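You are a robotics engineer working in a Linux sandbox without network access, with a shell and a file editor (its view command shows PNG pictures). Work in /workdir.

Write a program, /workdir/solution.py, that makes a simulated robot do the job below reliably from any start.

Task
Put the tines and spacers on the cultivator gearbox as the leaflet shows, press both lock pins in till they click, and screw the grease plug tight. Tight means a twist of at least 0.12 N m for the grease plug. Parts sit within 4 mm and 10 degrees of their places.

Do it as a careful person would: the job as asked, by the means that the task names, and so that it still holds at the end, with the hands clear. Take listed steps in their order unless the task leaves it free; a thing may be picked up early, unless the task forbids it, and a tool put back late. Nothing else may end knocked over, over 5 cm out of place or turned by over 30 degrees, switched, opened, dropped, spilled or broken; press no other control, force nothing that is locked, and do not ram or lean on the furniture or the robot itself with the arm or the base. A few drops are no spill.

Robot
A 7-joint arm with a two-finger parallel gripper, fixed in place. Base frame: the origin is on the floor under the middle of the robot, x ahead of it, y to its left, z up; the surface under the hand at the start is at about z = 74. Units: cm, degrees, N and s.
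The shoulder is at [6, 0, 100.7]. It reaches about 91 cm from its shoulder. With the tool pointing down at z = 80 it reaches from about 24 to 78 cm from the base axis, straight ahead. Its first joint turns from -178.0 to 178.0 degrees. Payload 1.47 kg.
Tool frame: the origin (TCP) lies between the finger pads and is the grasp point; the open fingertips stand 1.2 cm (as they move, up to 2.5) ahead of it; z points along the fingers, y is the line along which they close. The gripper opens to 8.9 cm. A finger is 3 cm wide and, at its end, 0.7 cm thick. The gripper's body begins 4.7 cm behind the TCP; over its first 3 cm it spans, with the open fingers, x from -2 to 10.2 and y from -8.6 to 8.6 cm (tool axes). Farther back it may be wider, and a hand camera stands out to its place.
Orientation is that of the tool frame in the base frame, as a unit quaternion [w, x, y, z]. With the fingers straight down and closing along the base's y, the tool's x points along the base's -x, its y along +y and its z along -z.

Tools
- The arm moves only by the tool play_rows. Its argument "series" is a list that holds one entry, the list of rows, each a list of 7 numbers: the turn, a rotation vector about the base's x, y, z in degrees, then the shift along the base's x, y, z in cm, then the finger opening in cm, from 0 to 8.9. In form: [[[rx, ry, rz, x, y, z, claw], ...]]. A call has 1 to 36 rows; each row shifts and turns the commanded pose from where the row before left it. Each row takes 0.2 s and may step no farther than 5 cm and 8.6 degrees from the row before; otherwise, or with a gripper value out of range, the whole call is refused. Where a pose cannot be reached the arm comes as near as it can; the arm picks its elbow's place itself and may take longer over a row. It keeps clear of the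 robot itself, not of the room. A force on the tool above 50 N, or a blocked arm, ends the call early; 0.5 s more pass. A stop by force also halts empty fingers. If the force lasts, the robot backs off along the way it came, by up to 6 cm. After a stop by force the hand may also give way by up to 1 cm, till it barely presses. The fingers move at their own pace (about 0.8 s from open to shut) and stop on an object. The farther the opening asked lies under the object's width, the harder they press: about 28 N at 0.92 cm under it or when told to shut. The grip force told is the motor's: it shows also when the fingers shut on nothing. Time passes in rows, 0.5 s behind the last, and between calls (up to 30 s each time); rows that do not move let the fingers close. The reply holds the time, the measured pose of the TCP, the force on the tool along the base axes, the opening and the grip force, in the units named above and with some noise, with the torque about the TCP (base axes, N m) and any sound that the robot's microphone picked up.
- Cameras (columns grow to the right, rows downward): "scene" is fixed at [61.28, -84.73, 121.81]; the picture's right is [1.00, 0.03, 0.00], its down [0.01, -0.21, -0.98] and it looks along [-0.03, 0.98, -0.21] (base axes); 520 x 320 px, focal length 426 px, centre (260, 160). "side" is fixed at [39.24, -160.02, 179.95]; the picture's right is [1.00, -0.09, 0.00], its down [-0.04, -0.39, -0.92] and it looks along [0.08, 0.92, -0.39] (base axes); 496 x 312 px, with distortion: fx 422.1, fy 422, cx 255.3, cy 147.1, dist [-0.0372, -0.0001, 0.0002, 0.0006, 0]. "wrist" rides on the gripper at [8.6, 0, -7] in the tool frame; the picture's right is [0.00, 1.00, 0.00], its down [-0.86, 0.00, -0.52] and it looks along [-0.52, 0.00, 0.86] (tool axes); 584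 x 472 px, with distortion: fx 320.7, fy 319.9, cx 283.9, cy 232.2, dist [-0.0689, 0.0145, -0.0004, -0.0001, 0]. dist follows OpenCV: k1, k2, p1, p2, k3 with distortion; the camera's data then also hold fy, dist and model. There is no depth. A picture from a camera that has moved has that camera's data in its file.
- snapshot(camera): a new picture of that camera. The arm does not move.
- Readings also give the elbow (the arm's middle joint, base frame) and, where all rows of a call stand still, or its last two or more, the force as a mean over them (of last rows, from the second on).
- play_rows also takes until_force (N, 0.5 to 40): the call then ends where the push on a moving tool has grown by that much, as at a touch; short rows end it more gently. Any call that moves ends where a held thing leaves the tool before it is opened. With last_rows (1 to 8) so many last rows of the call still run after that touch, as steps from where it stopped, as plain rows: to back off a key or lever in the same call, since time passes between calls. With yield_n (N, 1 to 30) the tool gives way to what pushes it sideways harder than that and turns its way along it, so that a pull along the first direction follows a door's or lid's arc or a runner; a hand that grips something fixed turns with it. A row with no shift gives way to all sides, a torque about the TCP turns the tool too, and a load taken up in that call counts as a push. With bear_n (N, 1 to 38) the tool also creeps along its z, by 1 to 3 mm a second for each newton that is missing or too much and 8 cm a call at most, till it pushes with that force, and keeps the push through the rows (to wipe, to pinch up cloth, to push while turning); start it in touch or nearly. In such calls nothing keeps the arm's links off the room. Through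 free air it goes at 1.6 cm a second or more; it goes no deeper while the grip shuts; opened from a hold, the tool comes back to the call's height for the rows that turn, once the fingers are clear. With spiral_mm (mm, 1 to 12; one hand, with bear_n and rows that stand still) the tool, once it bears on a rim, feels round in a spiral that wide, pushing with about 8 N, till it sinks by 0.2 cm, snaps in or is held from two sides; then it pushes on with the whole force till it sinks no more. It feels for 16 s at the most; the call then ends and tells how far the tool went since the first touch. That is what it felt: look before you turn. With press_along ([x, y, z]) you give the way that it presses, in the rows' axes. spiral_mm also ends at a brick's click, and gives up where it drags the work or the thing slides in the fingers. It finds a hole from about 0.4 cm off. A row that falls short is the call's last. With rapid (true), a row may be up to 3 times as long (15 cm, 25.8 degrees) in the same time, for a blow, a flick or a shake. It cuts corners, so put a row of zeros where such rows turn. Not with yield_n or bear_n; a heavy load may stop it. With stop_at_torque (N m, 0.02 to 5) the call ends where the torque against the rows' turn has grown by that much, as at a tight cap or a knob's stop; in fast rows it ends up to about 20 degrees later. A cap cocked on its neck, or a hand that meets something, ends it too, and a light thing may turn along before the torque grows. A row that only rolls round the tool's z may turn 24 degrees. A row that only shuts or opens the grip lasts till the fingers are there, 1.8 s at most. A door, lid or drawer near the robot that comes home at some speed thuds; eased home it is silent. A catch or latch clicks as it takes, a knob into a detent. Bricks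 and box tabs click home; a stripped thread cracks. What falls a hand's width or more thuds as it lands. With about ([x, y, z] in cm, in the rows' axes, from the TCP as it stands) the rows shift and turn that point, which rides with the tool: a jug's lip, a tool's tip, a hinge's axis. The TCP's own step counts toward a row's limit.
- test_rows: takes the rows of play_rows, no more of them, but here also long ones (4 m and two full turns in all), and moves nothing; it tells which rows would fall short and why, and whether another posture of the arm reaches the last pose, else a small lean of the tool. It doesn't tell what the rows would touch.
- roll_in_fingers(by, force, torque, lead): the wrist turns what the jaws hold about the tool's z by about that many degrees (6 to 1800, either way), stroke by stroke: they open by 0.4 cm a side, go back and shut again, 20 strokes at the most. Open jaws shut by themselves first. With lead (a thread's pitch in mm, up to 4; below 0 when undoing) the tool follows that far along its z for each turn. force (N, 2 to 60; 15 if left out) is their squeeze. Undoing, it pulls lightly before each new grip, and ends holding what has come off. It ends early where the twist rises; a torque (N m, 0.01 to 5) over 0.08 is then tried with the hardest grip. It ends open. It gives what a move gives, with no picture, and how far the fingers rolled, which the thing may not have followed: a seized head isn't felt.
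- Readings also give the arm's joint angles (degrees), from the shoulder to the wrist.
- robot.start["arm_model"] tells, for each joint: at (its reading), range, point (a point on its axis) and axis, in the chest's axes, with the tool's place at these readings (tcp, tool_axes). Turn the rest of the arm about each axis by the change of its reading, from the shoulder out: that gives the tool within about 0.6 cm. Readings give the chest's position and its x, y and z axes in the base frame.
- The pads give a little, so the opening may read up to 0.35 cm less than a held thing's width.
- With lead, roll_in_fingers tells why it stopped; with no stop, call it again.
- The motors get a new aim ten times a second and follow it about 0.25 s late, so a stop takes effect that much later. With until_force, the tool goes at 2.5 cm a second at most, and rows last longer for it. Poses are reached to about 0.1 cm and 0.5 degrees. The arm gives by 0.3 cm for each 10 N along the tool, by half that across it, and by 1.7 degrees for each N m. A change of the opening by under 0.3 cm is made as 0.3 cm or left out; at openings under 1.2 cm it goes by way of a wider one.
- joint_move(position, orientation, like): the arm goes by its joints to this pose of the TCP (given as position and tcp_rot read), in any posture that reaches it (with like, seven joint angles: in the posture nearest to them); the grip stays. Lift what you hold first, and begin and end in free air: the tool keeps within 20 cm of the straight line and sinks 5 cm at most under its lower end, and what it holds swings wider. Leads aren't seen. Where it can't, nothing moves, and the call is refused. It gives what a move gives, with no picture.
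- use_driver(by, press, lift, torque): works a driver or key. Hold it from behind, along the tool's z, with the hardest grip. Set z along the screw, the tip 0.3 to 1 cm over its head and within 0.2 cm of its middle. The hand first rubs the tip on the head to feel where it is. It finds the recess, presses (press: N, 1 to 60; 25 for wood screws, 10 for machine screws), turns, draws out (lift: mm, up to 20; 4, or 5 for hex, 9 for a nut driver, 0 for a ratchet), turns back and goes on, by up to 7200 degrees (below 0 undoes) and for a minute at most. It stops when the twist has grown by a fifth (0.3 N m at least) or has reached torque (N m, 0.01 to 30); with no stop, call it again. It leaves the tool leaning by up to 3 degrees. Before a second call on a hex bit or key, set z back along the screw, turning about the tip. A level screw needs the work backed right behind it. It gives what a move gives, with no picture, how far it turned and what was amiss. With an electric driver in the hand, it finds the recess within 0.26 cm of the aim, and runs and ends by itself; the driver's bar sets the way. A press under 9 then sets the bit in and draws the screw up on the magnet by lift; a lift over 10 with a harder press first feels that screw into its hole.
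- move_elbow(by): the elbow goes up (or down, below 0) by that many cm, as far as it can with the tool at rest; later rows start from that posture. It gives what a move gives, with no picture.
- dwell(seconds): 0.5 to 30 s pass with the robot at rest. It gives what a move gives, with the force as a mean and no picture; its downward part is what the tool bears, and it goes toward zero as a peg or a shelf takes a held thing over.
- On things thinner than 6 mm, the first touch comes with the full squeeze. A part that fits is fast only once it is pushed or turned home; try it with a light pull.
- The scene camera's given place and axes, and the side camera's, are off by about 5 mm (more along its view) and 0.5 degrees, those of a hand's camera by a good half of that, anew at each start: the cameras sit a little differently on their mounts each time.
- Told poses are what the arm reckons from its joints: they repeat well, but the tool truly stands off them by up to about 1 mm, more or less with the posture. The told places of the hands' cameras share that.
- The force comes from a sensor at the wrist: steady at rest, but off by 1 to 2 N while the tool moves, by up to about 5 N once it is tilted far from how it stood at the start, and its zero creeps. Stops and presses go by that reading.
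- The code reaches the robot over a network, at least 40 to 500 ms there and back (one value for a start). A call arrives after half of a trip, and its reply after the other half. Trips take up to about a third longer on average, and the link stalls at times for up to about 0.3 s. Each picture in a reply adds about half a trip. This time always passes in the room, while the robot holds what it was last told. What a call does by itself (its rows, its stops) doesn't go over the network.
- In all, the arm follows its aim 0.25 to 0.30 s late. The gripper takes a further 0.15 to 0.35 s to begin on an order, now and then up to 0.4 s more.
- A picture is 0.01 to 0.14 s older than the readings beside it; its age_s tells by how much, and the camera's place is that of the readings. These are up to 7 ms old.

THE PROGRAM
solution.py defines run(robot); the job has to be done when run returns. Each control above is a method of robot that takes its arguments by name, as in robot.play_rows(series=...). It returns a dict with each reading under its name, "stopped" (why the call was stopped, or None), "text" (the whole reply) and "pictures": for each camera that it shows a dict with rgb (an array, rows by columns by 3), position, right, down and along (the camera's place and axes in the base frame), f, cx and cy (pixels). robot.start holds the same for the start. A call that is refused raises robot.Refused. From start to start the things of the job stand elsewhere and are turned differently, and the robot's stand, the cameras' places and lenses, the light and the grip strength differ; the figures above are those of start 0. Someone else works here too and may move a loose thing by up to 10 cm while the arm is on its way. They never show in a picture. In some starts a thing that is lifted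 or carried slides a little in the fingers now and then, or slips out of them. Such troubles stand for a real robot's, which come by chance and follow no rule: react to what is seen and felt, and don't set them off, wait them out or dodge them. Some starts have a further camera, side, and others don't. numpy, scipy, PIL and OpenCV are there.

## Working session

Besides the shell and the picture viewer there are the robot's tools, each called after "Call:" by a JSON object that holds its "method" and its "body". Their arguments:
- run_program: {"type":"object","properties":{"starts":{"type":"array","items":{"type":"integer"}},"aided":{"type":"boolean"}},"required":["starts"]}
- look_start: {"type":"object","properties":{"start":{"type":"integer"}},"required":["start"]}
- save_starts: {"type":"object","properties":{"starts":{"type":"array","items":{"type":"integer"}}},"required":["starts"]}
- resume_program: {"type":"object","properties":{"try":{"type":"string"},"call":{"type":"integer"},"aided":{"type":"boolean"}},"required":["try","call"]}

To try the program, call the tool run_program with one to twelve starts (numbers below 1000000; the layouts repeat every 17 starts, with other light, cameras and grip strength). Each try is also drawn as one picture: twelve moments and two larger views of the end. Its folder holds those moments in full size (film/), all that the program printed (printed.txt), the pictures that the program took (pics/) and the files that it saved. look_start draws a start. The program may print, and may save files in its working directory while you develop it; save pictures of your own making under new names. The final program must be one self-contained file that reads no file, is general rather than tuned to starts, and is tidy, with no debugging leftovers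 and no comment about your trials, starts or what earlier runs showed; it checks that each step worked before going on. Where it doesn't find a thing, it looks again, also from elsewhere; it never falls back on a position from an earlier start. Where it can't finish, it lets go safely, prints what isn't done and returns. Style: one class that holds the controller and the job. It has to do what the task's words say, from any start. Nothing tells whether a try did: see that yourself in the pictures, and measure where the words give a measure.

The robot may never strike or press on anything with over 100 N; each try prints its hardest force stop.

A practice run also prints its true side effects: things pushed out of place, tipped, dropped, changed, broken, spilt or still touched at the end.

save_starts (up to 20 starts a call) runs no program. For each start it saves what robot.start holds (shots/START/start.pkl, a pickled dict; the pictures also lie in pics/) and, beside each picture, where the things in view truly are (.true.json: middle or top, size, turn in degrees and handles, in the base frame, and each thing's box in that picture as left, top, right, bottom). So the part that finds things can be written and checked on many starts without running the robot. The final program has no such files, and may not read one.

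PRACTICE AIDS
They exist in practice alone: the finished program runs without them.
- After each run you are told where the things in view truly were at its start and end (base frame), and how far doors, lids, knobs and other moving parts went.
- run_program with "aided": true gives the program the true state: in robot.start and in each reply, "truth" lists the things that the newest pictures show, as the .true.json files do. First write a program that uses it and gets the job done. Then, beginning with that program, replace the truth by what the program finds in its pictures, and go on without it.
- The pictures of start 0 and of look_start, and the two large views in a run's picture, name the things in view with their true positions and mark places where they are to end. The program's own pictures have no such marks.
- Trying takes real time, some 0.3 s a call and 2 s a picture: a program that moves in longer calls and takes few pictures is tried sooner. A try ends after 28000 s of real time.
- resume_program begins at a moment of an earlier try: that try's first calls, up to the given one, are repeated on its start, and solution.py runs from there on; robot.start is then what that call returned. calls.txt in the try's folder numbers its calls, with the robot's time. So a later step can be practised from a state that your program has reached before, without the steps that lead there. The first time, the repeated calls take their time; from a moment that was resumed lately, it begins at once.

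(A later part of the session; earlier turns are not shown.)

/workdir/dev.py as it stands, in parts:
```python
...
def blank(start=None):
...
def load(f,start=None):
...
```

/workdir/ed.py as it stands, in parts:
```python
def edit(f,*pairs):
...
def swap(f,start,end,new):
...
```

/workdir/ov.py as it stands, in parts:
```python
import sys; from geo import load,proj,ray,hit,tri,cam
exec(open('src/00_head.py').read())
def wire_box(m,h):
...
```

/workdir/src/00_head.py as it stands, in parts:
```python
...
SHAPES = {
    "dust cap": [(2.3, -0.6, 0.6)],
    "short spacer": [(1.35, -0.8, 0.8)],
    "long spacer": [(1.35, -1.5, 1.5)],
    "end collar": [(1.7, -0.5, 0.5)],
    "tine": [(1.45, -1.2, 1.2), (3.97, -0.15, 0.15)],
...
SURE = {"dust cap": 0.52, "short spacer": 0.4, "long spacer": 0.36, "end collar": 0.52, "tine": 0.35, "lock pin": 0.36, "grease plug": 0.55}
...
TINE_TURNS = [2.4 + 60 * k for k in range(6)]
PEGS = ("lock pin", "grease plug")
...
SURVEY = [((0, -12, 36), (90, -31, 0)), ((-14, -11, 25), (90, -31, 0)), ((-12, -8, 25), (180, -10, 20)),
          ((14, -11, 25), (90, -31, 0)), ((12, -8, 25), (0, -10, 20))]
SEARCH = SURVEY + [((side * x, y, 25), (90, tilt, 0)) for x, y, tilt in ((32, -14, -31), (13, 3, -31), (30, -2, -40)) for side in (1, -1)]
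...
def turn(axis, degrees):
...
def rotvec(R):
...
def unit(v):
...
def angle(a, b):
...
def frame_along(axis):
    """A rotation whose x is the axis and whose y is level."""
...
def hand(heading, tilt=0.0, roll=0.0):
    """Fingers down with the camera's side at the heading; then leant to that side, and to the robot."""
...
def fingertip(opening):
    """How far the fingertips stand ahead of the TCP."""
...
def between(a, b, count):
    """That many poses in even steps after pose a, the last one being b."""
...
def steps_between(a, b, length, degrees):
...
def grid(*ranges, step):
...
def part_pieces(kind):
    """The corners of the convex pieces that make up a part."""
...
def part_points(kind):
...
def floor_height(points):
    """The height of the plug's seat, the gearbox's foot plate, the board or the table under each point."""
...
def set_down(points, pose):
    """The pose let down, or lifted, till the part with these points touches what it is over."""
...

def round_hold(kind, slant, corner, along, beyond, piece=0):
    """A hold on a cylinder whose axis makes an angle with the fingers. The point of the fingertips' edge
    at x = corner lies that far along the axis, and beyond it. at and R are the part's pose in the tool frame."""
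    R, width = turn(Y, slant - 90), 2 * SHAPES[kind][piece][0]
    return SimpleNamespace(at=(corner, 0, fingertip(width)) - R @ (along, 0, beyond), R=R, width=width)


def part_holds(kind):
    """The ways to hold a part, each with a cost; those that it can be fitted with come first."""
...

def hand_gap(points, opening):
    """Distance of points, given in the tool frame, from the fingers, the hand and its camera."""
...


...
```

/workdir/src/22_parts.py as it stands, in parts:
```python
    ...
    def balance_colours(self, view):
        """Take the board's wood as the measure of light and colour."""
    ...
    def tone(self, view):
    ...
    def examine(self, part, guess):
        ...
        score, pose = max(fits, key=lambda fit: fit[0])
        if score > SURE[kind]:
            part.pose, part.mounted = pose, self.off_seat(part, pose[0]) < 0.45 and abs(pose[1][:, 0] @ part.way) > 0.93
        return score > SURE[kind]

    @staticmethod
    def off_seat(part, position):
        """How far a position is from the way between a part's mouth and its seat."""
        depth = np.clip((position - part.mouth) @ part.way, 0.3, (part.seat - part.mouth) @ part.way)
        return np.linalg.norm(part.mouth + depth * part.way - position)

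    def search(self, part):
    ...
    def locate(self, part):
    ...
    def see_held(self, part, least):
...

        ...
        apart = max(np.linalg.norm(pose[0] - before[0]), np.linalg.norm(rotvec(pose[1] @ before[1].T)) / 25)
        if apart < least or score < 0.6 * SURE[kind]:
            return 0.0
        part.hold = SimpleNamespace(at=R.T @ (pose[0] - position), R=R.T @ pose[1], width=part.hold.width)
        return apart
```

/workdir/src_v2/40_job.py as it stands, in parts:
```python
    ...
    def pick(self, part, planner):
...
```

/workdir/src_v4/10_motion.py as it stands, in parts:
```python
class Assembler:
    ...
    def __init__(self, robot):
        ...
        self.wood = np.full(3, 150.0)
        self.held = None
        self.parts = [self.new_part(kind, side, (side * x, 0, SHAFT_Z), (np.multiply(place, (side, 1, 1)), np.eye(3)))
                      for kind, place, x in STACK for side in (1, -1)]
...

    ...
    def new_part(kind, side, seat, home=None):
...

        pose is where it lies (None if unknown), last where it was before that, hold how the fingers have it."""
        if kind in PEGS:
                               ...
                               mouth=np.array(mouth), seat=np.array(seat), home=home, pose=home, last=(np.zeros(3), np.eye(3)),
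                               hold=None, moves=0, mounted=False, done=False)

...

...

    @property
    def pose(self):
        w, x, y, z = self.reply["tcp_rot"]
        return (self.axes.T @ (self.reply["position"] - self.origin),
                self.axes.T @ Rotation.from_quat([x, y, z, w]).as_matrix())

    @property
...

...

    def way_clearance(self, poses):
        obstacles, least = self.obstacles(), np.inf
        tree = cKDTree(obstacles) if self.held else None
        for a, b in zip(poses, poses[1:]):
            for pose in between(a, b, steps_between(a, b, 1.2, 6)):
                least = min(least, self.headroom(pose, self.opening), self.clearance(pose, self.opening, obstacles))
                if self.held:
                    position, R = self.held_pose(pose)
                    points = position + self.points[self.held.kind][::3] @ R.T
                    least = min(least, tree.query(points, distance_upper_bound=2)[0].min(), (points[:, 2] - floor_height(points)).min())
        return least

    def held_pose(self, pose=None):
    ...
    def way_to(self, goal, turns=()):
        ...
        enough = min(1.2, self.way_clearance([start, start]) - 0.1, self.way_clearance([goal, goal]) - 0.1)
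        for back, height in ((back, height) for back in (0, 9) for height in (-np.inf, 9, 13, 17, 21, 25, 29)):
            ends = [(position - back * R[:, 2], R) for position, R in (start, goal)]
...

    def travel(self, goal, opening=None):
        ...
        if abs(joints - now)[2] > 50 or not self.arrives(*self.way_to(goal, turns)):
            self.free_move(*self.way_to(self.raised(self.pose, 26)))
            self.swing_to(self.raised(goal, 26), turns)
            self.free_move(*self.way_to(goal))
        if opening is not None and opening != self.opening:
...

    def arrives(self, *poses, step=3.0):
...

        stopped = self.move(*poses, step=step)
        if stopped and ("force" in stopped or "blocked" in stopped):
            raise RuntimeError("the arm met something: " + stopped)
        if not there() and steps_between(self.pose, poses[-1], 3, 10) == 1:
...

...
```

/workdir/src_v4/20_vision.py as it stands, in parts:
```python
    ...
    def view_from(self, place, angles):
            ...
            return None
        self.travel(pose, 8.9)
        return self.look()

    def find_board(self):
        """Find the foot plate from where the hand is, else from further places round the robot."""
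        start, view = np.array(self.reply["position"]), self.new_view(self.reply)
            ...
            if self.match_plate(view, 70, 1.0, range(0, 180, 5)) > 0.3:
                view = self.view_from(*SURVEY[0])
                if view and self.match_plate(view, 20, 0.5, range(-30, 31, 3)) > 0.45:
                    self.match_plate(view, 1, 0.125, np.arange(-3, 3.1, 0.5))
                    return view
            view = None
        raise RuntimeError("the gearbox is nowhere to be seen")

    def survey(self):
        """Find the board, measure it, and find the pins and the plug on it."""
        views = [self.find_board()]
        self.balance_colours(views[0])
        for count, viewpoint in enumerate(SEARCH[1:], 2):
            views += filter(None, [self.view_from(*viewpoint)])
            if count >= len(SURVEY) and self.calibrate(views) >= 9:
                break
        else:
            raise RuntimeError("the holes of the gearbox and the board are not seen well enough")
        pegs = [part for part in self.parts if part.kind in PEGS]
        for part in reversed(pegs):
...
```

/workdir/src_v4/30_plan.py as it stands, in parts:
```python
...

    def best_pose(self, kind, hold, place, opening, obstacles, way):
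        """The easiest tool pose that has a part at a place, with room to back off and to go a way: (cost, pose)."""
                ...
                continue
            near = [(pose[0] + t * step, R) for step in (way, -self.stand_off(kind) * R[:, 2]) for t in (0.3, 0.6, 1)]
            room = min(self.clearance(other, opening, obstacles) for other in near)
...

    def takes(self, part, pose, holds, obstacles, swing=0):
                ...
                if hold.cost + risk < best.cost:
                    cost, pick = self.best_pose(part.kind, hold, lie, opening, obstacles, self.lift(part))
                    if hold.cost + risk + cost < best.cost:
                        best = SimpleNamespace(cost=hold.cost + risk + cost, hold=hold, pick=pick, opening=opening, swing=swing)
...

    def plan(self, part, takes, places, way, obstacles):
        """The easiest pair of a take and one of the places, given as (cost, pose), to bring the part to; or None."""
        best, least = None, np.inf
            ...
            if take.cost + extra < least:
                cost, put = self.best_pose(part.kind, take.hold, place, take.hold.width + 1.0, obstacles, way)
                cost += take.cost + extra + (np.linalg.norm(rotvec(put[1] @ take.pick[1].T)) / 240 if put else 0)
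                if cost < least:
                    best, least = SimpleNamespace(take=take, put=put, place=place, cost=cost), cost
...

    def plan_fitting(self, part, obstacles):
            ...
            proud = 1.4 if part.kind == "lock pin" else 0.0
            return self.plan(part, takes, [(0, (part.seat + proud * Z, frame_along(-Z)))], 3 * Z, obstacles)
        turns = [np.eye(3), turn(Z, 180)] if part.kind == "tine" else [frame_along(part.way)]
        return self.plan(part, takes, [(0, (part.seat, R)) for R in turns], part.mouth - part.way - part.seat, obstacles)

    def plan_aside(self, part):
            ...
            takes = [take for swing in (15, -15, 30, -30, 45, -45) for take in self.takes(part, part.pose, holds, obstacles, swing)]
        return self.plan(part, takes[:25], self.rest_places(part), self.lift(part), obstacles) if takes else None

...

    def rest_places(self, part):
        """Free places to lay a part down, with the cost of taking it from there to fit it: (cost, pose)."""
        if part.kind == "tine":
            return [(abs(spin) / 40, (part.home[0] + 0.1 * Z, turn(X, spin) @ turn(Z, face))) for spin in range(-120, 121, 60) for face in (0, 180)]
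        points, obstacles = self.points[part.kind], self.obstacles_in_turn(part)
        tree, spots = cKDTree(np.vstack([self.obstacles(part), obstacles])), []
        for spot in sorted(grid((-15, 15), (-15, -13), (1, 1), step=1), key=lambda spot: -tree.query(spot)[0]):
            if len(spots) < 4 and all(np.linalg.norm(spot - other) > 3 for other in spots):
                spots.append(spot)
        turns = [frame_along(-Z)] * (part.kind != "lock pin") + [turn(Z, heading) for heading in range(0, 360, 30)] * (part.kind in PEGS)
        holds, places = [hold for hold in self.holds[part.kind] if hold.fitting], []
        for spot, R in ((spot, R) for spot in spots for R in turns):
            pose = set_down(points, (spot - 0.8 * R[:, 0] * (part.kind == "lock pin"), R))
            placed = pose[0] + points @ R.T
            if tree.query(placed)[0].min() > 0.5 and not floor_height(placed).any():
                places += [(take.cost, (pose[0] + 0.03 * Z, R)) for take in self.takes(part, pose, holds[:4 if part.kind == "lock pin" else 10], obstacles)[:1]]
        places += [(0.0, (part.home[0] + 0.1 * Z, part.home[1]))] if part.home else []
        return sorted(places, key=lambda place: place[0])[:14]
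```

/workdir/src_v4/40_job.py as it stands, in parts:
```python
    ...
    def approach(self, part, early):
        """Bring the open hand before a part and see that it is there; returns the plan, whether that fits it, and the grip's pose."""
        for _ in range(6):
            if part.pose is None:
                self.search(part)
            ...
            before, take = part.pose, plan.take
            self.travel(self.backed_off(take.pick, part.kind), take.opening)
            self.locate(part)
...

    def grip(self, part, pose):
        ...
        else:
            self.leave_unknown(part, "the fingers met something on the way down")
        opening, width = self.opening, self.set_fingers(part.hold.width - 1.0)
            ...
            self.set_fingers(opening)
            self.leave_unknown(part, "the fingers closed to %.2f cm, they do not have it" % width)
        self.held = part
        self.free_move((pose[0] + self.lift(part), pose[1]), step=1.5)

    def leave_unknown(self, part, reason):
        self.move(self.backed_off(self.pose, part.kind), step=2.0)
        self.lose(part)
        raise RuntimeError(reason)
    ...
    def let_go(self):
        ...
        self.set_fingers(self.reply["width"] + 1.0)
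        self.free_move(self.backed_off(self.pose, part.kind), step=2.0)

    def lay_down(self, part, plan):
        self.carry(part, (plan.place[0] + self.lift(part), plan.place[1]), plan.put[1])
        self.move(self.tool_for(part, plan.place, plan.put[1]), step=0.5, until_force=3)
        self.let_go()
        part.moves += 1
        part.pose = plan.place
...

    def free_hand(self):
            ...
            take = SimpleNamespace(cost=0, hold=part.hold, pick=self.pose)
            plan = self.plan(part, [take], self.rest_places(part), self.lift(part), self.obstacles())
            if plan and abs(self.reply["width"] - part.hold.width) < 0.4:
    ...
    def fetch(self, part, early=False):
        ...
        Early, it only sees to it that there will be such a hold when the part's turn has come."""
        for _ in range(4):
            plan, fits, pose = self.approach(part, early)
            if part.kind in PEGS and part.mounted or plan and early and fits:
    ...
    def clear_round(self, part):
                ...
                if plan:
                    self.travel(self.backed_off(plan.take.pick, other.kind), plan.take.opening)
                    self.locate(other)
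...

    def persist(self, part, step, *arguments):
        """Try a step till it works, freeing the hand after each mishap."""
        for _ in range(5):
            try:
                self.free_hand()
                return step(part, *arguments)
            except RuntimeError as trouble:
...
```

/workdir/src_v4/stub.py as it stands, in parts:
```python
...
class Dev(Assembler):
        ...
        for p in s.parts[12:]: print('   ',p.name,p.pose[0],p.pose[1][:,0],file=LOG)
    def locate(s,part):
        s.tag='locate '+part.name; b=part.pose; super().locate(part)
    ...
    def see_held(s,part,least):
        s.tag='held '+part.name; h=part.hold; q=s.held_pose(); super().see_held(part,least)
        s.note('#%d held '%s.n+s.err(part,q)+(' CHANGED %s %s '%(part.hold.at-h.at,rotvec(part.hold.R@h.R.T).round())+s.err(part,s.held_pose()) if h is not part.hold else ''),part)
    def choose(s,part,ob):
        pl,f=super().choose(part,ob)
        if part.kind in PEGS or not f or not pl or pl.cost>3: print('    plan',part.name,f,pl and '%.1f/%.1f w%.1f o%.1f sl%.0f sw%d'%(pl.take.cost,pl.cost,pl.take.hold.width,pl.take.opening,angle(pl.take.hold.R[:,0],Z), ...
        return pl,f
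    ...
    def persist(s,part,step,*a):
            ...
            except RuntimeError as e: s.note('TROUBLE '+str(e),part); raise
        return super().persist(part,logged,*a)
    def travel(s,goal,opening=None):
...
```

View /workdir/v/a.png

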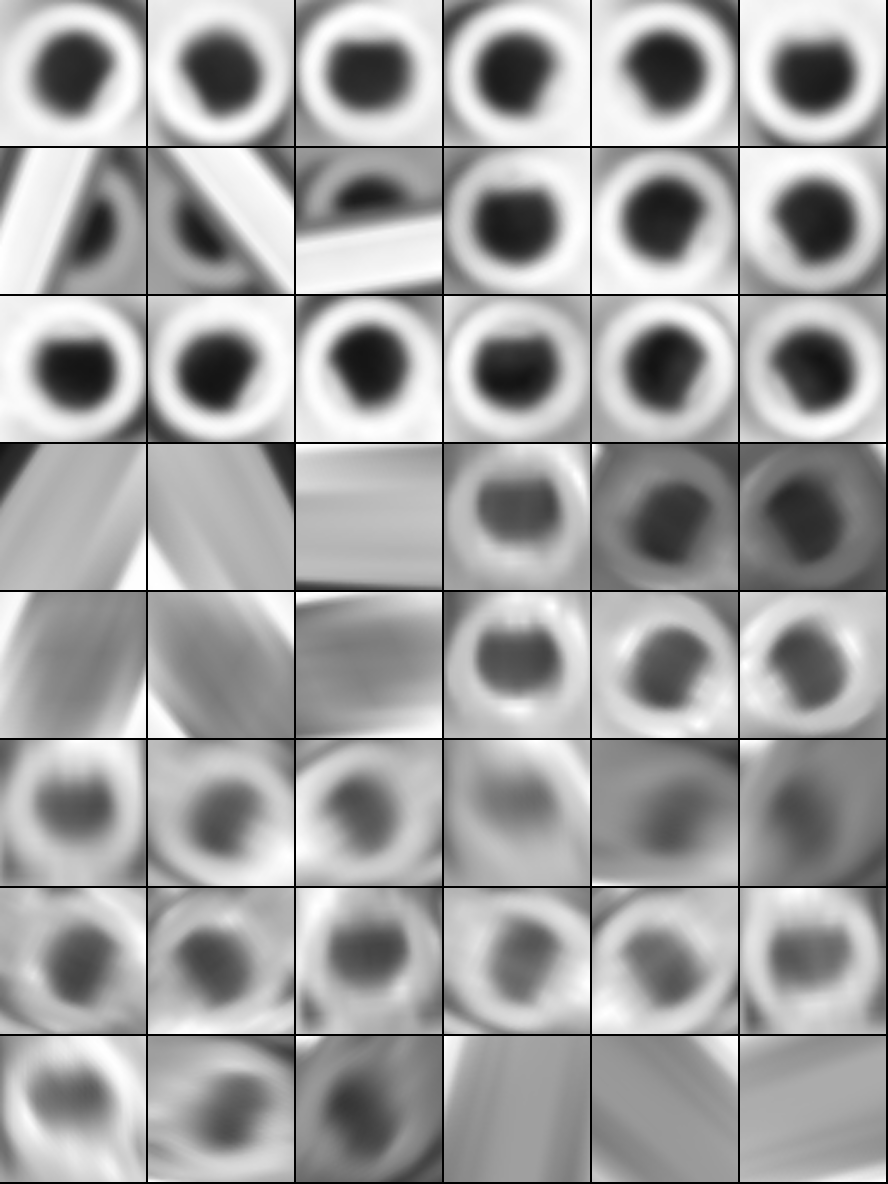

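```bash
cd /workdir && python - <<'E'
from ed import *
# ---- holds
edit('00_head.py',
('''def round_hold(kind, slant, corner, along, beyond, piece=0):
    """A hold on a cylinder whose axis makes an angle with the fingers. The point of the fingertips' edge
    at x = corner lies that far along the axis, and beyond it. at and R are the part's pose in the tool frame."""
    R, width = turn(Y, slant - 90), 2 * SHAPES[kind][piece][0]
    return SimpleNamespace(at=(corner, 0, fingertip(width)) - R @ (along, 0, beyond), R=R, width=width)
''','''def new_hold(at, R, width, back=4.0):
    """A part's pose (at, R) in the tool frame, the fingers' opening, and how far the hand stands back before and after."""
    return SimpleNamespace(at=np.array(at), R=R, width=width, back=back)


def backed_off(pose, hold):
    return pose[0] - hold.back * pose[1][:, 2], pose[1]


def round_hold(kind, slant, corner, along, beyond, piece=0):
    """A hold on a cylinder whose axis makes an angle with the fingers. The point of the fingertips' edge
    at x = corner lies that far along the axis, and beyond it."""
    R, width = turn(Y, slant - 90), 2 * SHAPES[kind][piece][0]
    return new_hold((corner, 0, fingertip(width)) - R @ (along, 0, beyond), R, width)
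'''))
swap('00_head.py','def part_holds','def hand_gap','''def round_holds(kind):
    """The holds that a ring or a peg can be fitted with, and those that only serve to move it."""
    radius, start, end = SHAPES[kind][0]
    reach = min(radius - 0.16, max(0.8, 0.6 * radius), 1.1)
    standing = [(slant, 1.5, min(end - 0.15, 0.8), beyond) for slant, beyond in ((45, 0), (35, -0.15), (55, 0.15))]
    upright = [(0, corner, min(end - 0.12, 0.8), 0) for corner in (0, 0.8)] + [(18, 1.5, min(end - 0.12, 0.8), -0.6)]
    if kind == "lock pin":
        fitting = [(slant, -1.5, along, reach) for along in (-0.25, 0.25) for slant in (45, 60, 35)] + upright[:1]
        others = [(90, 0, along, reach) for along in (0, 0.9, -0.9, 1.6, -1.6)]
        others += [(90 + s * tilt, 1.5 * s, s * along, reach)
                   for tilt, along in ((15, 0.8), (15, 0), (15, 1.6), (30, 0.4), (45, 0.2)) for s in (1, -1)]
        others += [(*grip, reach, 1) for grip in ((90, 0, 2.7), (90, 0, 3.5), (75, -1.5, 1.5), (75, -1.5, 2.1), (60, -1.5, 1.9),
                                                  (45, -1.5, 2.4), (105, 1.5, 4.0), (120, 1.5, 3.2))]
    elif kind == "grease plug":
        fitting = upright + [(45, -1.5, -0.3, 1.05), (60, -1.5, -0.2, 0.9), (35, -1.5, -0.6, 1.05), (40, 1.5, 0.9, -0.3)]
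        others = [(90, 0, along, beyond) for beyond in (reach, 0.35) for along in (0, 1.1, -1.1)]
        others += [(90 + s * tilt, 1.5 * s, s * 0.4, 0.9) for tilt in (20, 40) for s in (1, -1)]
        others += [(135, -1.5, -0.5, 0), (180, 0, -0.5, 0)]
    else:
        fitting = [(80 if kind == "end collar" else 90, 1.5, min(end - 0.15, 0.4), reach)] + standing
        others = [(90, 0, 0, reach), (65, -1.5, -0.3, reach)] + upright
    fitting, others = ([round_hold(kind, *grip) for grip in grips] for grips in (fitting, others))
    if kind in PEGS:
        length = SHAPES[kind][1][2] - start
        others += [new_hold((x, -start - length / 2, fingertip(length) - reach), turn(Z, 90), length) for x in (0, 1.0, -1.0)]
    return fitting, others


def tine_holds():
    """A tine is fitted pinched by its disc, between two arms. A fallen one is moved by an arm's tip or by its hub."""
    fitting = [new_hold((-5 * np.sin(np.radians(lean)), 0, fingertip(0.3) + 1.85), hand(90, -lean - gap).T, 0.3, 8.0)
               for gap in (0, 60, -60, 120, -120, 180) for lean in (0, 10, -10, 19, -19)]
    others = []
    for lean, depth in ((0, 0.9), (20, 0.85), (-20, 0.85), (40, 0.45), (-40, 0.45)):
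        for corners, degrees in zip(part_pieces("tine")[3::2], TINE_TURNS):
            inward, across = unit(corners[:4].mean(0) - corners[4:].mean(0)), turn(X, degrees) @ Z
            R = turn(Y, lean) @ np.array([across, np.cross(inward, across), inward])
            others.append(new_hold((fingertip(0.3) - depth) * Z - R @ corners.mean(0), R, 0.3))
    for stub in (round_hold("tine", *grip) for grip in ((0, 0, -0.27, 0), (25, 1.5, -0.27, -0.35), (45, 1.5, -0.27, 0))):
        others += [new_hold(stub.at, stub.R @ turn(X, spin) @ turn(Z, face), stub.width)
                   for spin in range(0, 360, 30) for face in (0, 180)]
    return fitting, others


def part_holds(kind):
    """The ways to hold a part, with the camera on either side, each with a cost."""
    (fitting, others), points = tine_holds() if kind == "tine" else round_holds(kind), part_points(kind)
    holds = [SimpleNamespace(at=flip @ hold.at, R=flip @ hold.R, width=hold.width, back=hold.back, fitting=n < len(fitting),
                             cost=1.5 * np.sqrt(n / len(fitting + others)))
             for n, hold in enumerate(fitting + others) for flip in (np.eye(3), turn(Z, 180))]
    return [hold for hold in holds if hand_gap(hold.at + points @ hold.R.T, hold.width + 0.5).min() > 0]


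''')
# ---- motion
edit('10_motion.py',
('        self.held = None\n        self.parts','        self.held, self.knocked = None, False\n        self.parts'),
('hold=None, moves=0, mounted=False, done=False)','hold=None, missed=[], moves=0, mounted=False, done=False)'),
('''        pose is where it lies (None if unknown), last where it was before that, hold how the fingers have it."""''',
'''        pose is where it lies (None if unknown), last where it was before that, hold how the fingers have it,
        missed the tool's poses in which they did not get it."""'''),
('''    def way_clearance(self, poses):
        obstacles, least = self.obstacles(), np.inf
        tree = cKDTree(obstacles) if self.held else None
        for a, b in zip(poses, poses[1:]):
            for pose in between(a, b, steps_between(a, b, 1.2, 6)):
                least = min(least, self.headroom(pose, self.opening), self.clearance(pose, self.opening, obstacles))
                if self.held:
                    position, R = self.held_pose(pose)
                    points = position + self.points[self.held.kind][::3] @ R.T
                    least = min(least, tree.query(points, distance_upper_bound=2)[0].min(), (points[:, 2] - floor_height(points)).min())
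        return least
''','''    def room_along(self, poses):
        """Step by step along a way: how much room the hand and what it holds have, and the pose."""
        obstacles = self.obstacles()
        tree = cKDTree(obstacles) if self.held else None
        for a, b in zip(poses, poses[1:]):
            for pose in between(a, b, steps_between(a, b, 1.2, 6)):
                room = min(self.headroom(pose, self.opening), self.clearance(pose, self.opening, obstacles))
                if self.held:
                    position, R = self.held_pose(pose)
                    points = position + self.points[self.held.kind][::3] @ R.T
                    room = min(room, tree.query(points, distance_upper_bound=2)[0].min(), (points[:, 2] - floor_height(points)).min())
                yield room, pose

    def way_clearance(self, poses):
        return min(room for room, _ in self.room_along(poses))

    def way_out(self):
        """The poses that bring a held tine free of its holder, or of what it lies under or against."""
        position, R = self.pose
        asides = [np.zeros(3)] + [turn(Z, heading) @ (far, 0, 1) for far in (3, 7, 11) for heading in range(0, 360, 45)]
        ways = [list(self.room_along([(position + step, R) for step in (0 * Z, aside, aside + 11 * Z)]))
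                for aside in asides if self.strain((position + aside + 2 * Z, R)) < np.inf or not aside.any()]
        way = min(ways, key=lambda way: sum(0.02 + max(0, 1 - room) ** 2 for room, _ in way))
        return [pose for _, pose in way[:2 + max([n for n, (room, _) in enumerate(way) if room < 1] + [0])]]
'''),
('for height in (-np.inf, 9, 13, 17, 21, 25, 29)):','for height in (-np.inf, *range(9, 38, 4))):'),
('''            self.free_move(*self.way_to(self.raised(self.pose, 26)))
            self.swing_to(self.raised(goal, 26), turns)
''','''            height = 35 if self.holds_tine else 26
            self.free_move(*self.way_to(self.raised(self.pose, height)))
            self.swing_to(self.raised(goal, height), turns)
'''),
('''    @property
    def force(self):''','''    @property
    def holds_tine(self):
        return self.held is not None and self.held.kind == "tine"

    @property
    def force(self):'''),
('''        stopped = self.move(*poses, step=step)
        if stopped and ("force" in stopped or "blocked" in stopped):
''','''        stopped = self.move(*poses, step=step, **({"until_force": 10} if self.holds_tine else {}))
        if stopped and ("force" in stopped or "blocked" in stopped):
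            self.knocked = True
'''))
# ---- vision
edit('20_vision.py',
('''        self.travel(pose, 8.9)
''','''        self.travel(pose, None if self.held else 8.9)
'''),
('''                view = self.view_from(*SURVEY[0])
                if view and self.match_plate(view, 20, 0.5, range(-30, 31, 3)) > 0.45:
                    self.match_plate(view, 1, 0.125, np.arange(-3, 3.1, 0.5))
                    return view
            view = None
        raise RuntimeError("the gearbox is nowhere to be seen")

    def survey(self):
        """Find the board, measure it, and find the pins and the plug on it."""
        views = [self.find_board()]
        self.balance_colours(views[0])
        for count, viewpoint in enumerate(SEARCH[1:], 2):
            views += filter(None, [self.view_from(*viewpoint)])
            if count >= len(SURVEY) and self.calibrate(views) >= 9:
                break
        else:
            raise RuntimeError("the holes of the gearbox and the board are not seen well enough")
        pegs''','''                views = self.measure_board(9)
                if views:
                    return views
            view = None
        raise RuntimeError("the gearbox and its board are nowhere to be seen")

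    def measure_board(self, sightings):
        """Put the board frame right, by the foot plate and then by that many sightings of holes; returns the views, or None."""
        views = [self.view_from(*SURVEY[0])]
        if views[0] is None or self.match_plate(views[0], 20, 0.5, range(-30, 31, 3)) < 0.35:
            return None
        self.match_plate(views[0], 1, 0.125, np.arange(-3, 3.1, 0.5))
        for count, viewpoint in enumerate(SEARCH[1:], 2):
            views += filter(None, [self.view_from(*viewpoint)])
            if count >= len(SURVEY) and self.calibrate(views) >= sightings:
                return views
        return None

    def check_board(self):
        """Measure the board anew, and go by that if it has been shifted."""
        before, shifted = (self.origin, self.axes, self.mount), False
        try:
            if self.measure_board(6):
                shifted = max(np.linalg.norm(self.origin - before[0] + x * (self.axes - before[1])[:, 0]) for x in (-20, 20)) > 0.25
            self.knocked = False
        finally:
            if not shifted:
                self.origin, self.axes, self.mount = before

    def survey(self):
        """Find the board, measure it, and find the pins and the plug on it."""
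        views = self.find_board()
        self.balance_colours(views[0])
        pegs'''),
('''        """Find the foot plate from where the hand is, else from further places round the robot."""''',
'''        """Find the board from where the hand is, else from further places round the robot; returns views of it."""'''))
# ---- parts
edit('22_parts.py',
('''        if score > SURE[kind]:
            part.pose, part.mounted''','''        if score > SURE[kind]:
            pose = self.find_key(views, pose, part.last) if kind == "tine" else pose
            part.pose, part.mounted'''),
('''    @staticmethod
    def off_seat''','''    def find_key(self, views, pose, last):
        """Of the three like poses of a tine's arms, the one that has the flat of the bore where the views show it."""
        y, z = np.meshgrid(*[np.arange(-1.5, 1.51, 0.05)] * 2)
        bore = cv2.GaussianBlur(np.float32((np.hypot(y, z) > 0.93) | (z > 0.68)), (0, 0), 1.5)[6:-6, 6:-6]
        hub = np.float32(np.hypot(y, z) < 1.2)[6:-6, 6:-6]

        def match(view, R):
            x = SHAPES["tine"][0][2] * np.sign((self.camera(view)[0] - pose[0]) @ R[:, 0])
            face = self.sample(view, np.exp(self.tone(view)[..., 0]), pose[0] + np.dstack([0 * y + x, y, z]) @ R.T)
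            return np.nan_to_num(cv2.matchTemplate(face, bore, cv2.TM_CCOEFF_NORMED, mask=hub), posinf=0).max()

        return pose[0], max((pose[1] @ turn(X, spin) for spin in (0, 120, 240)),
                            key=lambda R: max([0.8] + [match(view, R) for view in views]) + 0.01 * R[:, 2] @ last[1][:, 2])

    @staticmethod
    def off_seat'''),
('''        if apart < least or score < 0.6 * SURE[kind]:
            return 0.0
        part.hold = SimpleNamespace(at=R.T @ (pose[0] - position), R=R.T @ pose[1], width=part.hold.width)
''','''        if apart < (0 if kind == "tine" else least) or score < (1 if kind == "tine" else 0.6) * SURE[kind]:
            return 0.0
        part.hold = new_hold(R.T @ (pose[0] - position), R.T @ pose[1], part.hold.width, part.hold.back)
'''))
# ---- plan
swap('30_plan.py','    @staticmethod\n    def stand_off','    def best_pose','''    @staticmethod
    def lift(part, pose):
        """The way up from a pose, out of a cradle or a holder."""
        return (0.0 if part.mounted else 8.5 if part.kind == "tine" and abs(pose[1][2, 0]) < 0.2 else 3.0) * Z

''')
edit('30_plan.py',
('(way, -self.stand_off(kind) * R[:, 2])','(way, -hold.back * R[:, 2])'),
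('''opening, obstacles, self.lift(part))
''','''opening, obstacles, self.lift(part, pose))
                    cost += sum(2 for missed in part.missed if pick and steps_between(missed, pick, 0.7, 12) == 1)
'''),
('''    def plan(self, part, takes, places, way, obstacles):
        """The easiest pair of a take and one of the places, given as (cost, pose), to bring the part to; or None."""''',
'''    def plan(self, part, takes, places, obstacles, way=None):
        """The easiest pair of a take and one of the places, given as (cost, pose), to bring the part to; or None.

        The place is come at from the given way off, else from above."""'''),
('''                cost, put = self.best_pose(part.kind, take.hold, place, take.hold.width + 1.0, obstacles, way)
''','''                cost, put = self.best_pose(part.kind, take.hold, place, take.hold.width + 1.0, obstacles,
                                           self.lift(part, place) if way is None else way)
'''),
('frame_along(-Z)))], 3 * Z, obstacles)','frame_along(-Z)))], obstacles)'),
('for R in turns], part.mouth - part.way - part.seat, obstacles)','for R in turns], obstacles, part.mouth - part.way - part.seat)'),
('self.rest_places(part), self.lift(part), obstacles) if takes','self.rest_places(part), obstacles) if takes'))
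swap('30_plan.py','    def rest_places',None,'''    def rest_places(self, part):
        """Free places to lay a part down, with the cost of going on from there: (cost, pose)."""
        points, obstacles, holds = self.points[part.kind], self.obstacles_in_turn(part), self.holds[part.kind]
        tree, spots, places = cKDTree(np.vstack([self.obstacles(part), obstacles])), [], []
        if part.kind == "tine":
            spots = [np.array([x, y, 1.0]) for x in (20, -20) for y in (-8, 6)]
            turns = [turn(Z, heading) @ frame_along(face * Z) for heading in range(0, 120, 15) for face in (1, -1)]
            holds, extra = [hold for hold in holds if not hold.fitting and hold.width < 1], 6
        else:
            for spot in sorted(grid((-15, 15), (-15, -13), (1, 1), step=1), key=lambda spot: -tree.query(spot)[0]):
                if len(spots) < 4 and all(np.linalg.norm(spot - other) > 3 for other in spots):
                    spots.append(spot)
            turns = [frame_along(-Z)] * (part.kind != "lock pin") + [turn(Z, heading) for heading in range(0, 360, 30)] * (part.kind in PEGS)
            holds, extra = [hold for hold in holds if hold.fitting][:4 if part.kind == "lock pin" else 10], 0
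        for spot, R in ((spot, R) for spot in spots for R in turns):
            pose = set_down(points, (spot - 0.8 * R[:, 0] * (part.kind == "lock pin"), R))
            placed = pose[0] + points @ R.T
            if tree.query(placed)[0].min() > 0.5 and not floor_height(placed).any():
                places += [(extra + take.cost, (pose[0] + 0.03 * Z, R)) for take in self.takes(part, pose, holds, obstacles)[:1]]
        spins = range(-120, 181, 60) if part.kind == "tine" else [0] * (part.home is not None)
        homes = [(abs(spin) / 40, (part.home[0] + 0.1 * Z, turn(X, spin) @ turn(Z, face))) for spin in spins for face in (0, 180)]
        return sorted(homes + sorted(places, key=lambda place: place[0])[:14], key=lambda place: place[0])
''')
# ---- job
edit('40_job.py',
('self.travel(self.backed_off(take.pick, part.kind), take.opening)','self.travel(backed_off(take.pick, take.hold), take.opening)'),
('self.travel(self.backed_off(plan.take.pick, other.kind), plan.take.opening)','self.travel(backed_off(plan.take.pick, plan.take.hold), plan.take.opening)'),
('''            self.leave_unknown(part, "the fingers met''','''            self.give_up_grip(part, pose, "the fingers met'''),
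('''            self.leave_unknown(part, "the fingers closed''','''            self.give_up_grip(part, pose, "the fingers closed'''),
('''        self.free_move((pose[0] + self.lift(part), pose[1]), step=1.5)

    def leave_unknown(self, part, reason):
        self.move(self.backed_off(self.pose, part.kind), step=2.0)
''','''        if part.kind != "tine" or part.mounted:
            self.free_move((pose[0] + self.lift(part, part.pose), pose[1]), step=1.5)
        else:
            self.free_move(*self.way_out())
            if self.see_held(part, 0) > 1.2:
                raise RuntimeError("it has slid in the fingers")

    def give_up_grip(self, part, pose, reason):
        self.move(backed_off(self.pose, part.hold), step=2.0)
        part.missed.append(pose)
'''),
('self.free_move(self.backed_off(self.pose, part.kind), step=2.0)','self.free_move(backed_off(self.pose, part.hold), step=2.0)'),
('''        self.carry(part, (plan.place[0] + self.lift(part), plan.place[1]), plan.put[1])
        self.move(self.tool_for(part, plan.place, plan.put[1]), step=0.5, until_force=3)
        self.let_go()
''','''        """Lower the held part on to the plan's place; where it meets something early, as at a holder's slot, try beside it."""
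        lift = self.lift(part, plan.place)
        self.carry(part, (plan.place[0] + lift, plan.place[1]), plan.put[1])
        for aside in (0, 0.25, -0.25, 0.5, -0.5, 0):
            position, R = self.tool_for(part, (plan.place[0] + aside * X, plan.place[1]), plan.put[1])
            if aside:
                self.move((position + (self.pose[0][2] - position[2] + 0.5) * Z, R), step=0.5)
            self.move((position, R), step=0.5, until_force=3)
            if self.pose[0][2] < position[2] + 1:
                break
        self.let_go()
'''),
('self.rest_places(part), self.lift(part), self.obstacles())','self.rest_places(part), self.obstacles())'),
('''        for _ in range(4):
            plan, fits, pose = self.approach''','''        for _ in range(6):
            plan, fits, pose = self.approach'''),
('''        """Try a step till it works, freeing the hand after each mishap."""
        for _ in range(5):
            try:
                self.free_hand()
''','''        """Try a step till it works."""
        for attempt in range(7):
            try:
                if attempt:
                    self.recover()
'''),
('''    def persist(''','''    def recover(self):
        """After a mishap, free the hand and see whether the board is where it was; after a knock, see to that first."""
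        if self.held and self.knocked and not self.held.mounted:
            self.see_held(self.held, 0.4)
            self.free_move(*self.way_out())
            self.check_board()
            self.free_hand()
        else:
            self.free_hand()
            self.check_board()

    def persist('''))
s=open('src/stub.py').read()
s=s.replace("q=s.held_pose(); super().see_held(part,least)","q=s.held_pose(); r=super().see_held(part,least)").replace("if h is not part.hold else ''),part)","if r>0.3 else ' -> '+s.err(part,s.held_pose()) if r else ''),part); return r")
s=s.replace("    def locate(s,part):","    def check_board(s):\n        o=s.origin; super().check_board(); s.note('board checked %s'%(s.origin-o))\n    def calibrate(s,v):\n        r=super().calibrate(v); print('    sightings',r,s.origin,rotvec(s.axes)[2],file=LOG); return r\n    def locate(s,part):")
s=s.replace("if part.kind in PEGS or not f","if part.kind in PEGS or part.moves or not f")
s=s.replace("return super().persist(part,logged,*a)","try: return super().persist(part,logged,*a)\n        except RuntimeError:\n            if not DROPS: raise")
open('src/stub.py','w').write(s)
E
cat > t30.py <<'E'
from dev import *
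a=blank()
for k in SHAPES:
    f,o=tine_holds() if k=='tine' else round_holds(k); print(k,2*len(f),2*len(o),sum(h.fitting for h in a.holds[k]),len(a.holds[k]),len(a.points[k]))
for f in ['021_start0/016','021_start2/021','021_start5/010','022_start10/029','022_start10/035','021_start0/010']:
    f=glob.glob('runs/'+f+'*.pkl')[0]; a,v=load(f)
    for q in a.parts: q.missed=[]
    p=[q for q in a.parts if q.name==' '.join(f[:-4].split('_')[-2:])][0]; p.pose=pickle.load(open(f+'.pose2','rb')); p.mounted=False
    print(f,p.pose[0],p.pose[1][:,0])
    for n in range(5):
        t=time.time(); pl,fits=a.choose(p,a.obstacles(p))
        if not pl: print('   none'); break
        print('   fits',fits,'cost %.1f/%.1f w%.1f b%d'%(pl.take.cost,pl.cost,pl.take.hold.width,pl.take.hold.back),'up',-pl.take.pick[1][:,2],'->',-pl.put[1][:,2],pl.place[0],'key',pl.place[1][:,2],'%.0fs'%(time.time()-t))
        if fits: break
        p.pose=pl.place; p.moves+=1
E
export OMP_NUM_THREADS=1; python t30.py
```

```text
dust cap 8 10 8 18 437
short spacer 8 10 8 18 212
long spacer 8 10 8 18 308
end collar 8 10 8 18 236
tine 60 204 60 264 2016
lock pin 14 52 14 66 137
grease plug 14 30 14 44 210
runs/021_start0/016_examine_left_tine.pkl [-19.26  -4.73   1.25] [ 0. -0. -1.]
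   none
runs/021_start2/021_examine_left_tine.pkl [-16.37   0.83   1.66] [ 0.07 -0.   -1.  ]
   none
runs/021_start5/010_examine_right_tine.pkl [20.06  5.72  1.67] [-0.06 -0.03 -1.  ]
   none
runs/022_start10/029_examine_right_tine.pkl [  5.03 -14.7    7.67] [1. 0. 0.]
   fits True cost 0.1/0.5 w0.3 b8 up [-0.    0.04  1.  ] -> [-0. -0.  1.] [ 7.  0. 11.] key [0. 0. 1.] 1s
runs/022_start10/035_examine_right_tine.pkl [14.25  1.37  7.66] [0.98 0.05 0.17]
   fits False cost 0.9/1.1 w0.3 b4 up [0.27 0.18 0.95] -> [0.44 0.08 0.9 ] [27.5   2.4   7.75] key [0. 0. 1.] 1s
   fits True cost 0.0/0.4 w0.3 b8 up [-0. -0.  1.] -> [-0. -0.  1.] [ 7.  0. 11.] key [0. 0. 1.] 1s
runs/021_start0/010_examine_right_tine.pkl [27.62  2.41  7.89] [1. 0. 0.]
   fits True cost 0.2/0.3 w0.3 b8 up [-0. -0.  1.] -> [-0. -0.  1.] [ 7.  0. 11.] key [0. 0. 1.] 1s
```

```bash
cd /workdir && cat > t31.py <<'E'
from dev import *
for f in ['021_start0/016','021_start5/010']:
    f=glob.glob('runs/'+f+'*.pkl')[0]; a,v=load(f)
    for q in a.parts: q.missed=[]
    p=[q for q in a.parts if q.name==' '.join(f[:-4].split('_')[-2:])][0]; p.pose=pickle.load(open(f+'.pose2','rb')); p.mounted=False
    ob=a.obstacles(p); T=a.takes(p,p.pose,a.holds['tine'],ob); print(len(T),[(round(t.cost,1),t.hold.width) for t in T[:30]])
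    print([(round(c,1),q[0]) for c,q in a.rest_places(p)][-16:])
    for h in a.holds['tine']:
        R=p.pose[1]@h.R.T; pose=(p.pose[0]-R@h.at,R)
        if not h.fitting and h.width<1 and angle(-R[:,2],Z)<70: print('  up',-R[:,2],'cam',R[:,0],'head %.2f %.2f'%(a.headroom(pose,.3),a.headroom(pose,.85)),'clear %.2f'%a.clearance(pose,.85,ob),a.posture(pose))
E
export OMP_NUM_THREADS=1; python t31.py
```

```text
20 [(np.float64(1.1), 2.9), (np.float64(1.1), 2.9), (np.float64(1.1), 2.9), (np.float64(1.2), 2.9), (np.float64(1.2), 2.9), (np.float64(1.2), 2.9), (np.float64(1.4), 2.9), (np.float64(1.4), 2.9), (np.float64(1.4), 2.9), (np.float64(1.4), 2.9), (np.float64(1.5), 2.9), (np.float64(1.6), 2.9), (np.float64(1.9), 2.9), (np.float64(1.9), 2.9), (np.float64(2.0), 2.9), (np.float64(2.3), 2.9), (np.float64(3.7), 2.9), (np.float64(3.7), 2.9), (np.float64(3.8), 2.9), (np.float64(4.7), 2.9)]
[(0.0, array([-27.5 ,   2.4 ,   7.75])), (0.0, array([-27.5 ,   2.4 ,   7.75])), (1.5, array([-27.5 ,   2.4 ,   7.75])), (1.5, array([-27.5 ,   2.4 ,   7.75])), (1.5, array([-27.5 ,   2.4 ,   7.75])), (1.5, array([-27.5 ,   2.4 ,   7.75])), (3.0, array([-27.5 ,   2.4 ,   7.75])), (3.0, array([-27.5 ,   2.4 ,   7.75])), (3.0, array([-27.5 ,   2.4 ,   7.75])), (3.0, array([-27.5 ,   2.4 ,   7.75])), (4.5, array([-27.5 ,   2.4 ,   7.75])), (4.5, array([-27.5 ,   2.4 ,   7.75]))]
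  up [0.78 0.42 0.46] cam [ 0.47 -0.88  0.  ] head -0.83 -1.09 clear -3.86 None
  up [0.78 0.42 0.46] cam [-0.47  0.88 -0.  ] head -13.05 -13.05 clear -3.86 None
  up [-0.03 -0.89  0.46] cam [-1.    0.03 -0.  ] head 0.63 0.37 clear -0.95 [ 105.82   36.13  -17.37  117.17 -113.5    38.58   66.44]
  up [-0.03 -0.89  0.46] cam [ 1.   -0.03  0.  ] head 0.63 0.37 clear -0.95 None
  up [-0.75  0.47  0.46] cam [0.53 0.85 0.  ] head 0.17 -0.09 clear -4.30 None
  up [-0.75  0.47  0.46] cam [-0.53 -0.85 -0.  ] head 0.17 -0.09 clear -4.30 None
  up [0.9  0.09 0.44] cam [ 0.18 -0.97 -0.16] head -1.18 -1.43 clear -4.30 [ 38.84  62.48  17.71  72.51  55.22  65.38 133.49]
  up [0.9  0.09 0.44] cam [-0.18  0.97  0.16] head -1.18 -1.43 clear -4.30 [ 38.84  62.48  17.71  72.51  55.22  65.38 -46.51]
  up [-0.37 -0.82  0.44] cam [-0.93  0.33 -0.16] head -0.61 -0.61 clear -0.55 [113.3   44.62 -19.91 105.52 -76.98  50.34  42.15]
  up [-0.37 -0.82  0.44] cam [ 0.93 -0.33  0.16] head -0.18 -0.43 clear -0.55 None
  up [-0.53  0.73  0.44] cam [ 0.75  0.64 -0.16] head -0.61 -0.61 clear -2.00 None
  up [-0.53  0.73  0.44] cam [-0.75 -0.64  0.16] head -0.18 -0.43 clear -3.10 None
  up [0.57 0.7  0.44] cam [ 0.71 -0.68  0.16] head -3.03 -3.03 clear -3.10 None
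  up [0.57 0.7  0.44] cam [-0.71  0.68 -0.16] head -1.18 -1.43 clear -0.48 None
  up [ 0.32 -0.84  0.44] cam [-0.95 -0.27  0.16] head -0.18 -0.43 clear -1.09 [103.74  51.95 -17.24 128.16  20.79 -57.59 -66.25]
  up [ 0.32 -0.84  0.44] cam [ 0.95  0.27 -0.16] head -0.61 -0.61 clear -1.09 [103.75  51.95 -17.24 128.16  20.79 -57.58 113.75]
  up [-0.89  0.15  0.44] cam [0.24 0.96 0.16] head -0.18 -0.43 clear -4.29 None
  up [-0.89  0.15  0.44] cam [-0.24 -0.96 -0.16] head -0.61 -0.61 clear -4.29 None
  up [ 0.9  -0.24  0.36] cam [-0.14 -0.94 -0.3 ] head -12.86 -12.86 clear -4.28 None
  up [ 0.9  -0.24  0.36] cam [0.14 0.94 0.3 ] head -1.63 -1.88 clear -4.28 [ 32.43  53.48  25.23  94.87  80.39  46.25 -70.14]
  up [-0.66 -0.66  0.36] cam [-0.75  0.59 -0.3 ] head -2.51 -2.51 clear -1.96 [111.92  58.23 -15.83  82.3  -56.54  73.71  26.92]
  up [-0.66 -0.66  0.36] cam [ 0.75 -0.59  0.3 ] head -0.63 -0.88 clear -0.40 None
  up [-0.24  0.9   0.36] cam [ 0.89  0.35 -0.3 ] head -2.51 -2.51 clear -1.48 None
  up [-0.24  0.9   0.36] cam [-0.89 -0.35  0.3 ] head -0.63 -0.88 clear -2.23 None
  up [0.29 0.89 0.36] cam [ 0.86 -0.4   0.3 ] head -1.63 -1.88 clear -1.86 None
  up [0.29 0.89 0.36] cam [-0.86  0.4  -0.3 ] head -2.51 -2.51 clear -1.86 None
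  up [ 0.62 -0.7   0.36] cam [-0.78 -0.55  0.3 ] head -0.63 -0.88 clear -0.94 [ 58.9   55.23  14.01 127.7  -14.91 -67.81 -83.86]
  up [ 0.62 -0.7   0.36] cam [ 0.78  0.55 -0.3 ] head -2.51 -2.51 clear -2.06 [ 58.91  55.23  14.   127.7  -14.91 -67.81  96.14]
  up [-0.92 -0.19  0.36] cam [-0.08  0.95  0.3 ] head -0.63 -0.88 clear -4.16 None
  up [-0.92 -0.19  0.36] cam [ 0.08 -0.95 -0.3 ] head -2.51 -2.51 clear -4.16 None
1 [(np.float64(2.1), 2.9)]
[(0.0, array([27.5 ,  2.4 ,  7.75])), (0.0, array([27.5 ,  2.4 ,  7.75])), (1.5, array([27.5 ,  2.4 ,  7.75])), (1.5, array([27.5 ,  2.4 ,  7.75])), (1.5, array([27.5 ,  2.4 ,  7.75])), (1.5, array([27.5 ,  2.4 ,  7.75])), (3.0, array([27.5 ,  2.4 ,  7.75])), (3.0, array([27.5 ,  2.4 ,  7.75])), (3.0, array([27.5 ,  2.4 ,  7.75])), (3.0, array([27.5 ,  2.4 ,  7.75])), (4.5, array([27.5 ,  2.4 ,  7.75])), (4.5, array([27.5 ,  2.4 ,  7.75]))]
  up [-0.2  -0.84  0.5 ] cam [-0.96  0.26  0.05] head 1.16 0.91 clear -1.14 [  4.33  49.93  17.32 120.14  -9.24 -45.86 -99.62]
  up [-0.2  -0.84  0.5 ] cam [ 0.96 -0.26 -0.05] head 1.16 0.91 clear -1.21 [  4.35  49.93  17.31 120.15  -9.23 -45.87  80.38]
  up [-0.6   0.64  0.48] cam [ 0.71  0.7  -0.07] head 1.10 0.85 clear -3.51 None
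  up [-0.6   0.64  0.48] cam [-0.71 -0.7   0.07] head 1.10 0.85 clear -3.51 None
  up [0.88 0.24 0.4 ] cam [ 0.26 -0.97  0.01] head -0.35 -0.62 clear -3.23 None
  up [0.88 0.24 0.4 ] cam [-0.26  0.97 -0.01] head -0.35 -0.62 clear -3.23 None
  up [-0.52 -0.7   0.49] cam [-0.84  0.53 -0.12] head 0.05 0.05 clear 0.24 [ 61.71  55.94 -34.25 119.78  16.4  -40.17 -70.36]
  up [-0.52 -0.7   0.49] cam [ 0.84 -0.53  0.12] head 1.02 0.76 clear -1.02 [ 61.72  55.96 -34.26 119.78  16.41 -40.17 109.65]
  up [-0.32  0.85  0.43] cam [ 0.87  0.44 -0.23] head 0.27 0.27 clear -3.52 None
  up [-0.32  0.85  0.43] cam [-0.87 -0.44  0.23] head 0.93 0.68 clear -3.52 None
  up [ 0.92 -0.1   0.38] cam [-0.06 -0.99 -0.12] head -0.85 -0.85 clear -3.52 None
  up [ 0.92 -0.1   0.38] cam [0.06 0.99 0.12] head -0.59 -0.85 clear -3.52 None
  up [ 0.14 -0.88  0.46] cam [-0.97 -0.04  0.22] head 0.70 0.45 clear -2.01 [ -40.46   77.23   64.48  118.23    1.29  -18.32 -157.43]
  up [ 0.14 -0.88  0.46] cam [ 0.97  0.04 -0.22] head -0.22 -0.22 clear -2.01 [-41.37  79.57  69.   117.6   16.25 -18.47   6.62]
  up [-0.8   0.36  0.48] cam [0.46 0.88 0.1 ] head 0.73 0.47 clear -0.80 None
  up [-0.8   0.36  0.48] cam [-0.46 -0.88 -0.1 ] head -0.10 -0.10 clear 0.05 None
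  up [0.74 0.56 0.37] cam [ 0.54 -0.83  0.15] head -0.68 -0.94 clear -2.49 None
  up [0.74 0.56 0.37] cam [-0.54  0.83 -0.15] head -0.68 -0.94 clear -0.31 None
  up [-0.77 -0.48  0.42] cam [-0.61  0.74 -0.28] head -1.99 -1.99 clear -1.15 [  52.1    42.42  -19.38  106.71 -106.47   38.27   42.73]
  up [-0.77 -0.48  0.42] cam [ 0.61 -0.74  0.28] head -0.40 -0.65 clear -0.18 None
  up [ 0.47 -0.81  0.35] cam [-0.87 -0.34  0.36] head 0.14 -0.11 clear -1.34 None
  up [ 0.47 -0.81  0.35] cam [ 0.87  0.34 -0.36] head -2.33 -2.33 clear -1.34 [-12.37  50.22  24.23  98.78  82.87  47.3  -30.3 ]
  up [-0.91  0.04  0.41] cam [0.16 0.95 0.26] head 0.35 0.10 clear -0.20 None
  up [-0.91  0.04  0.41] cam [-0.16 -0.95 -0.26] head -2.03 -2.03 clear -1.19 None
```

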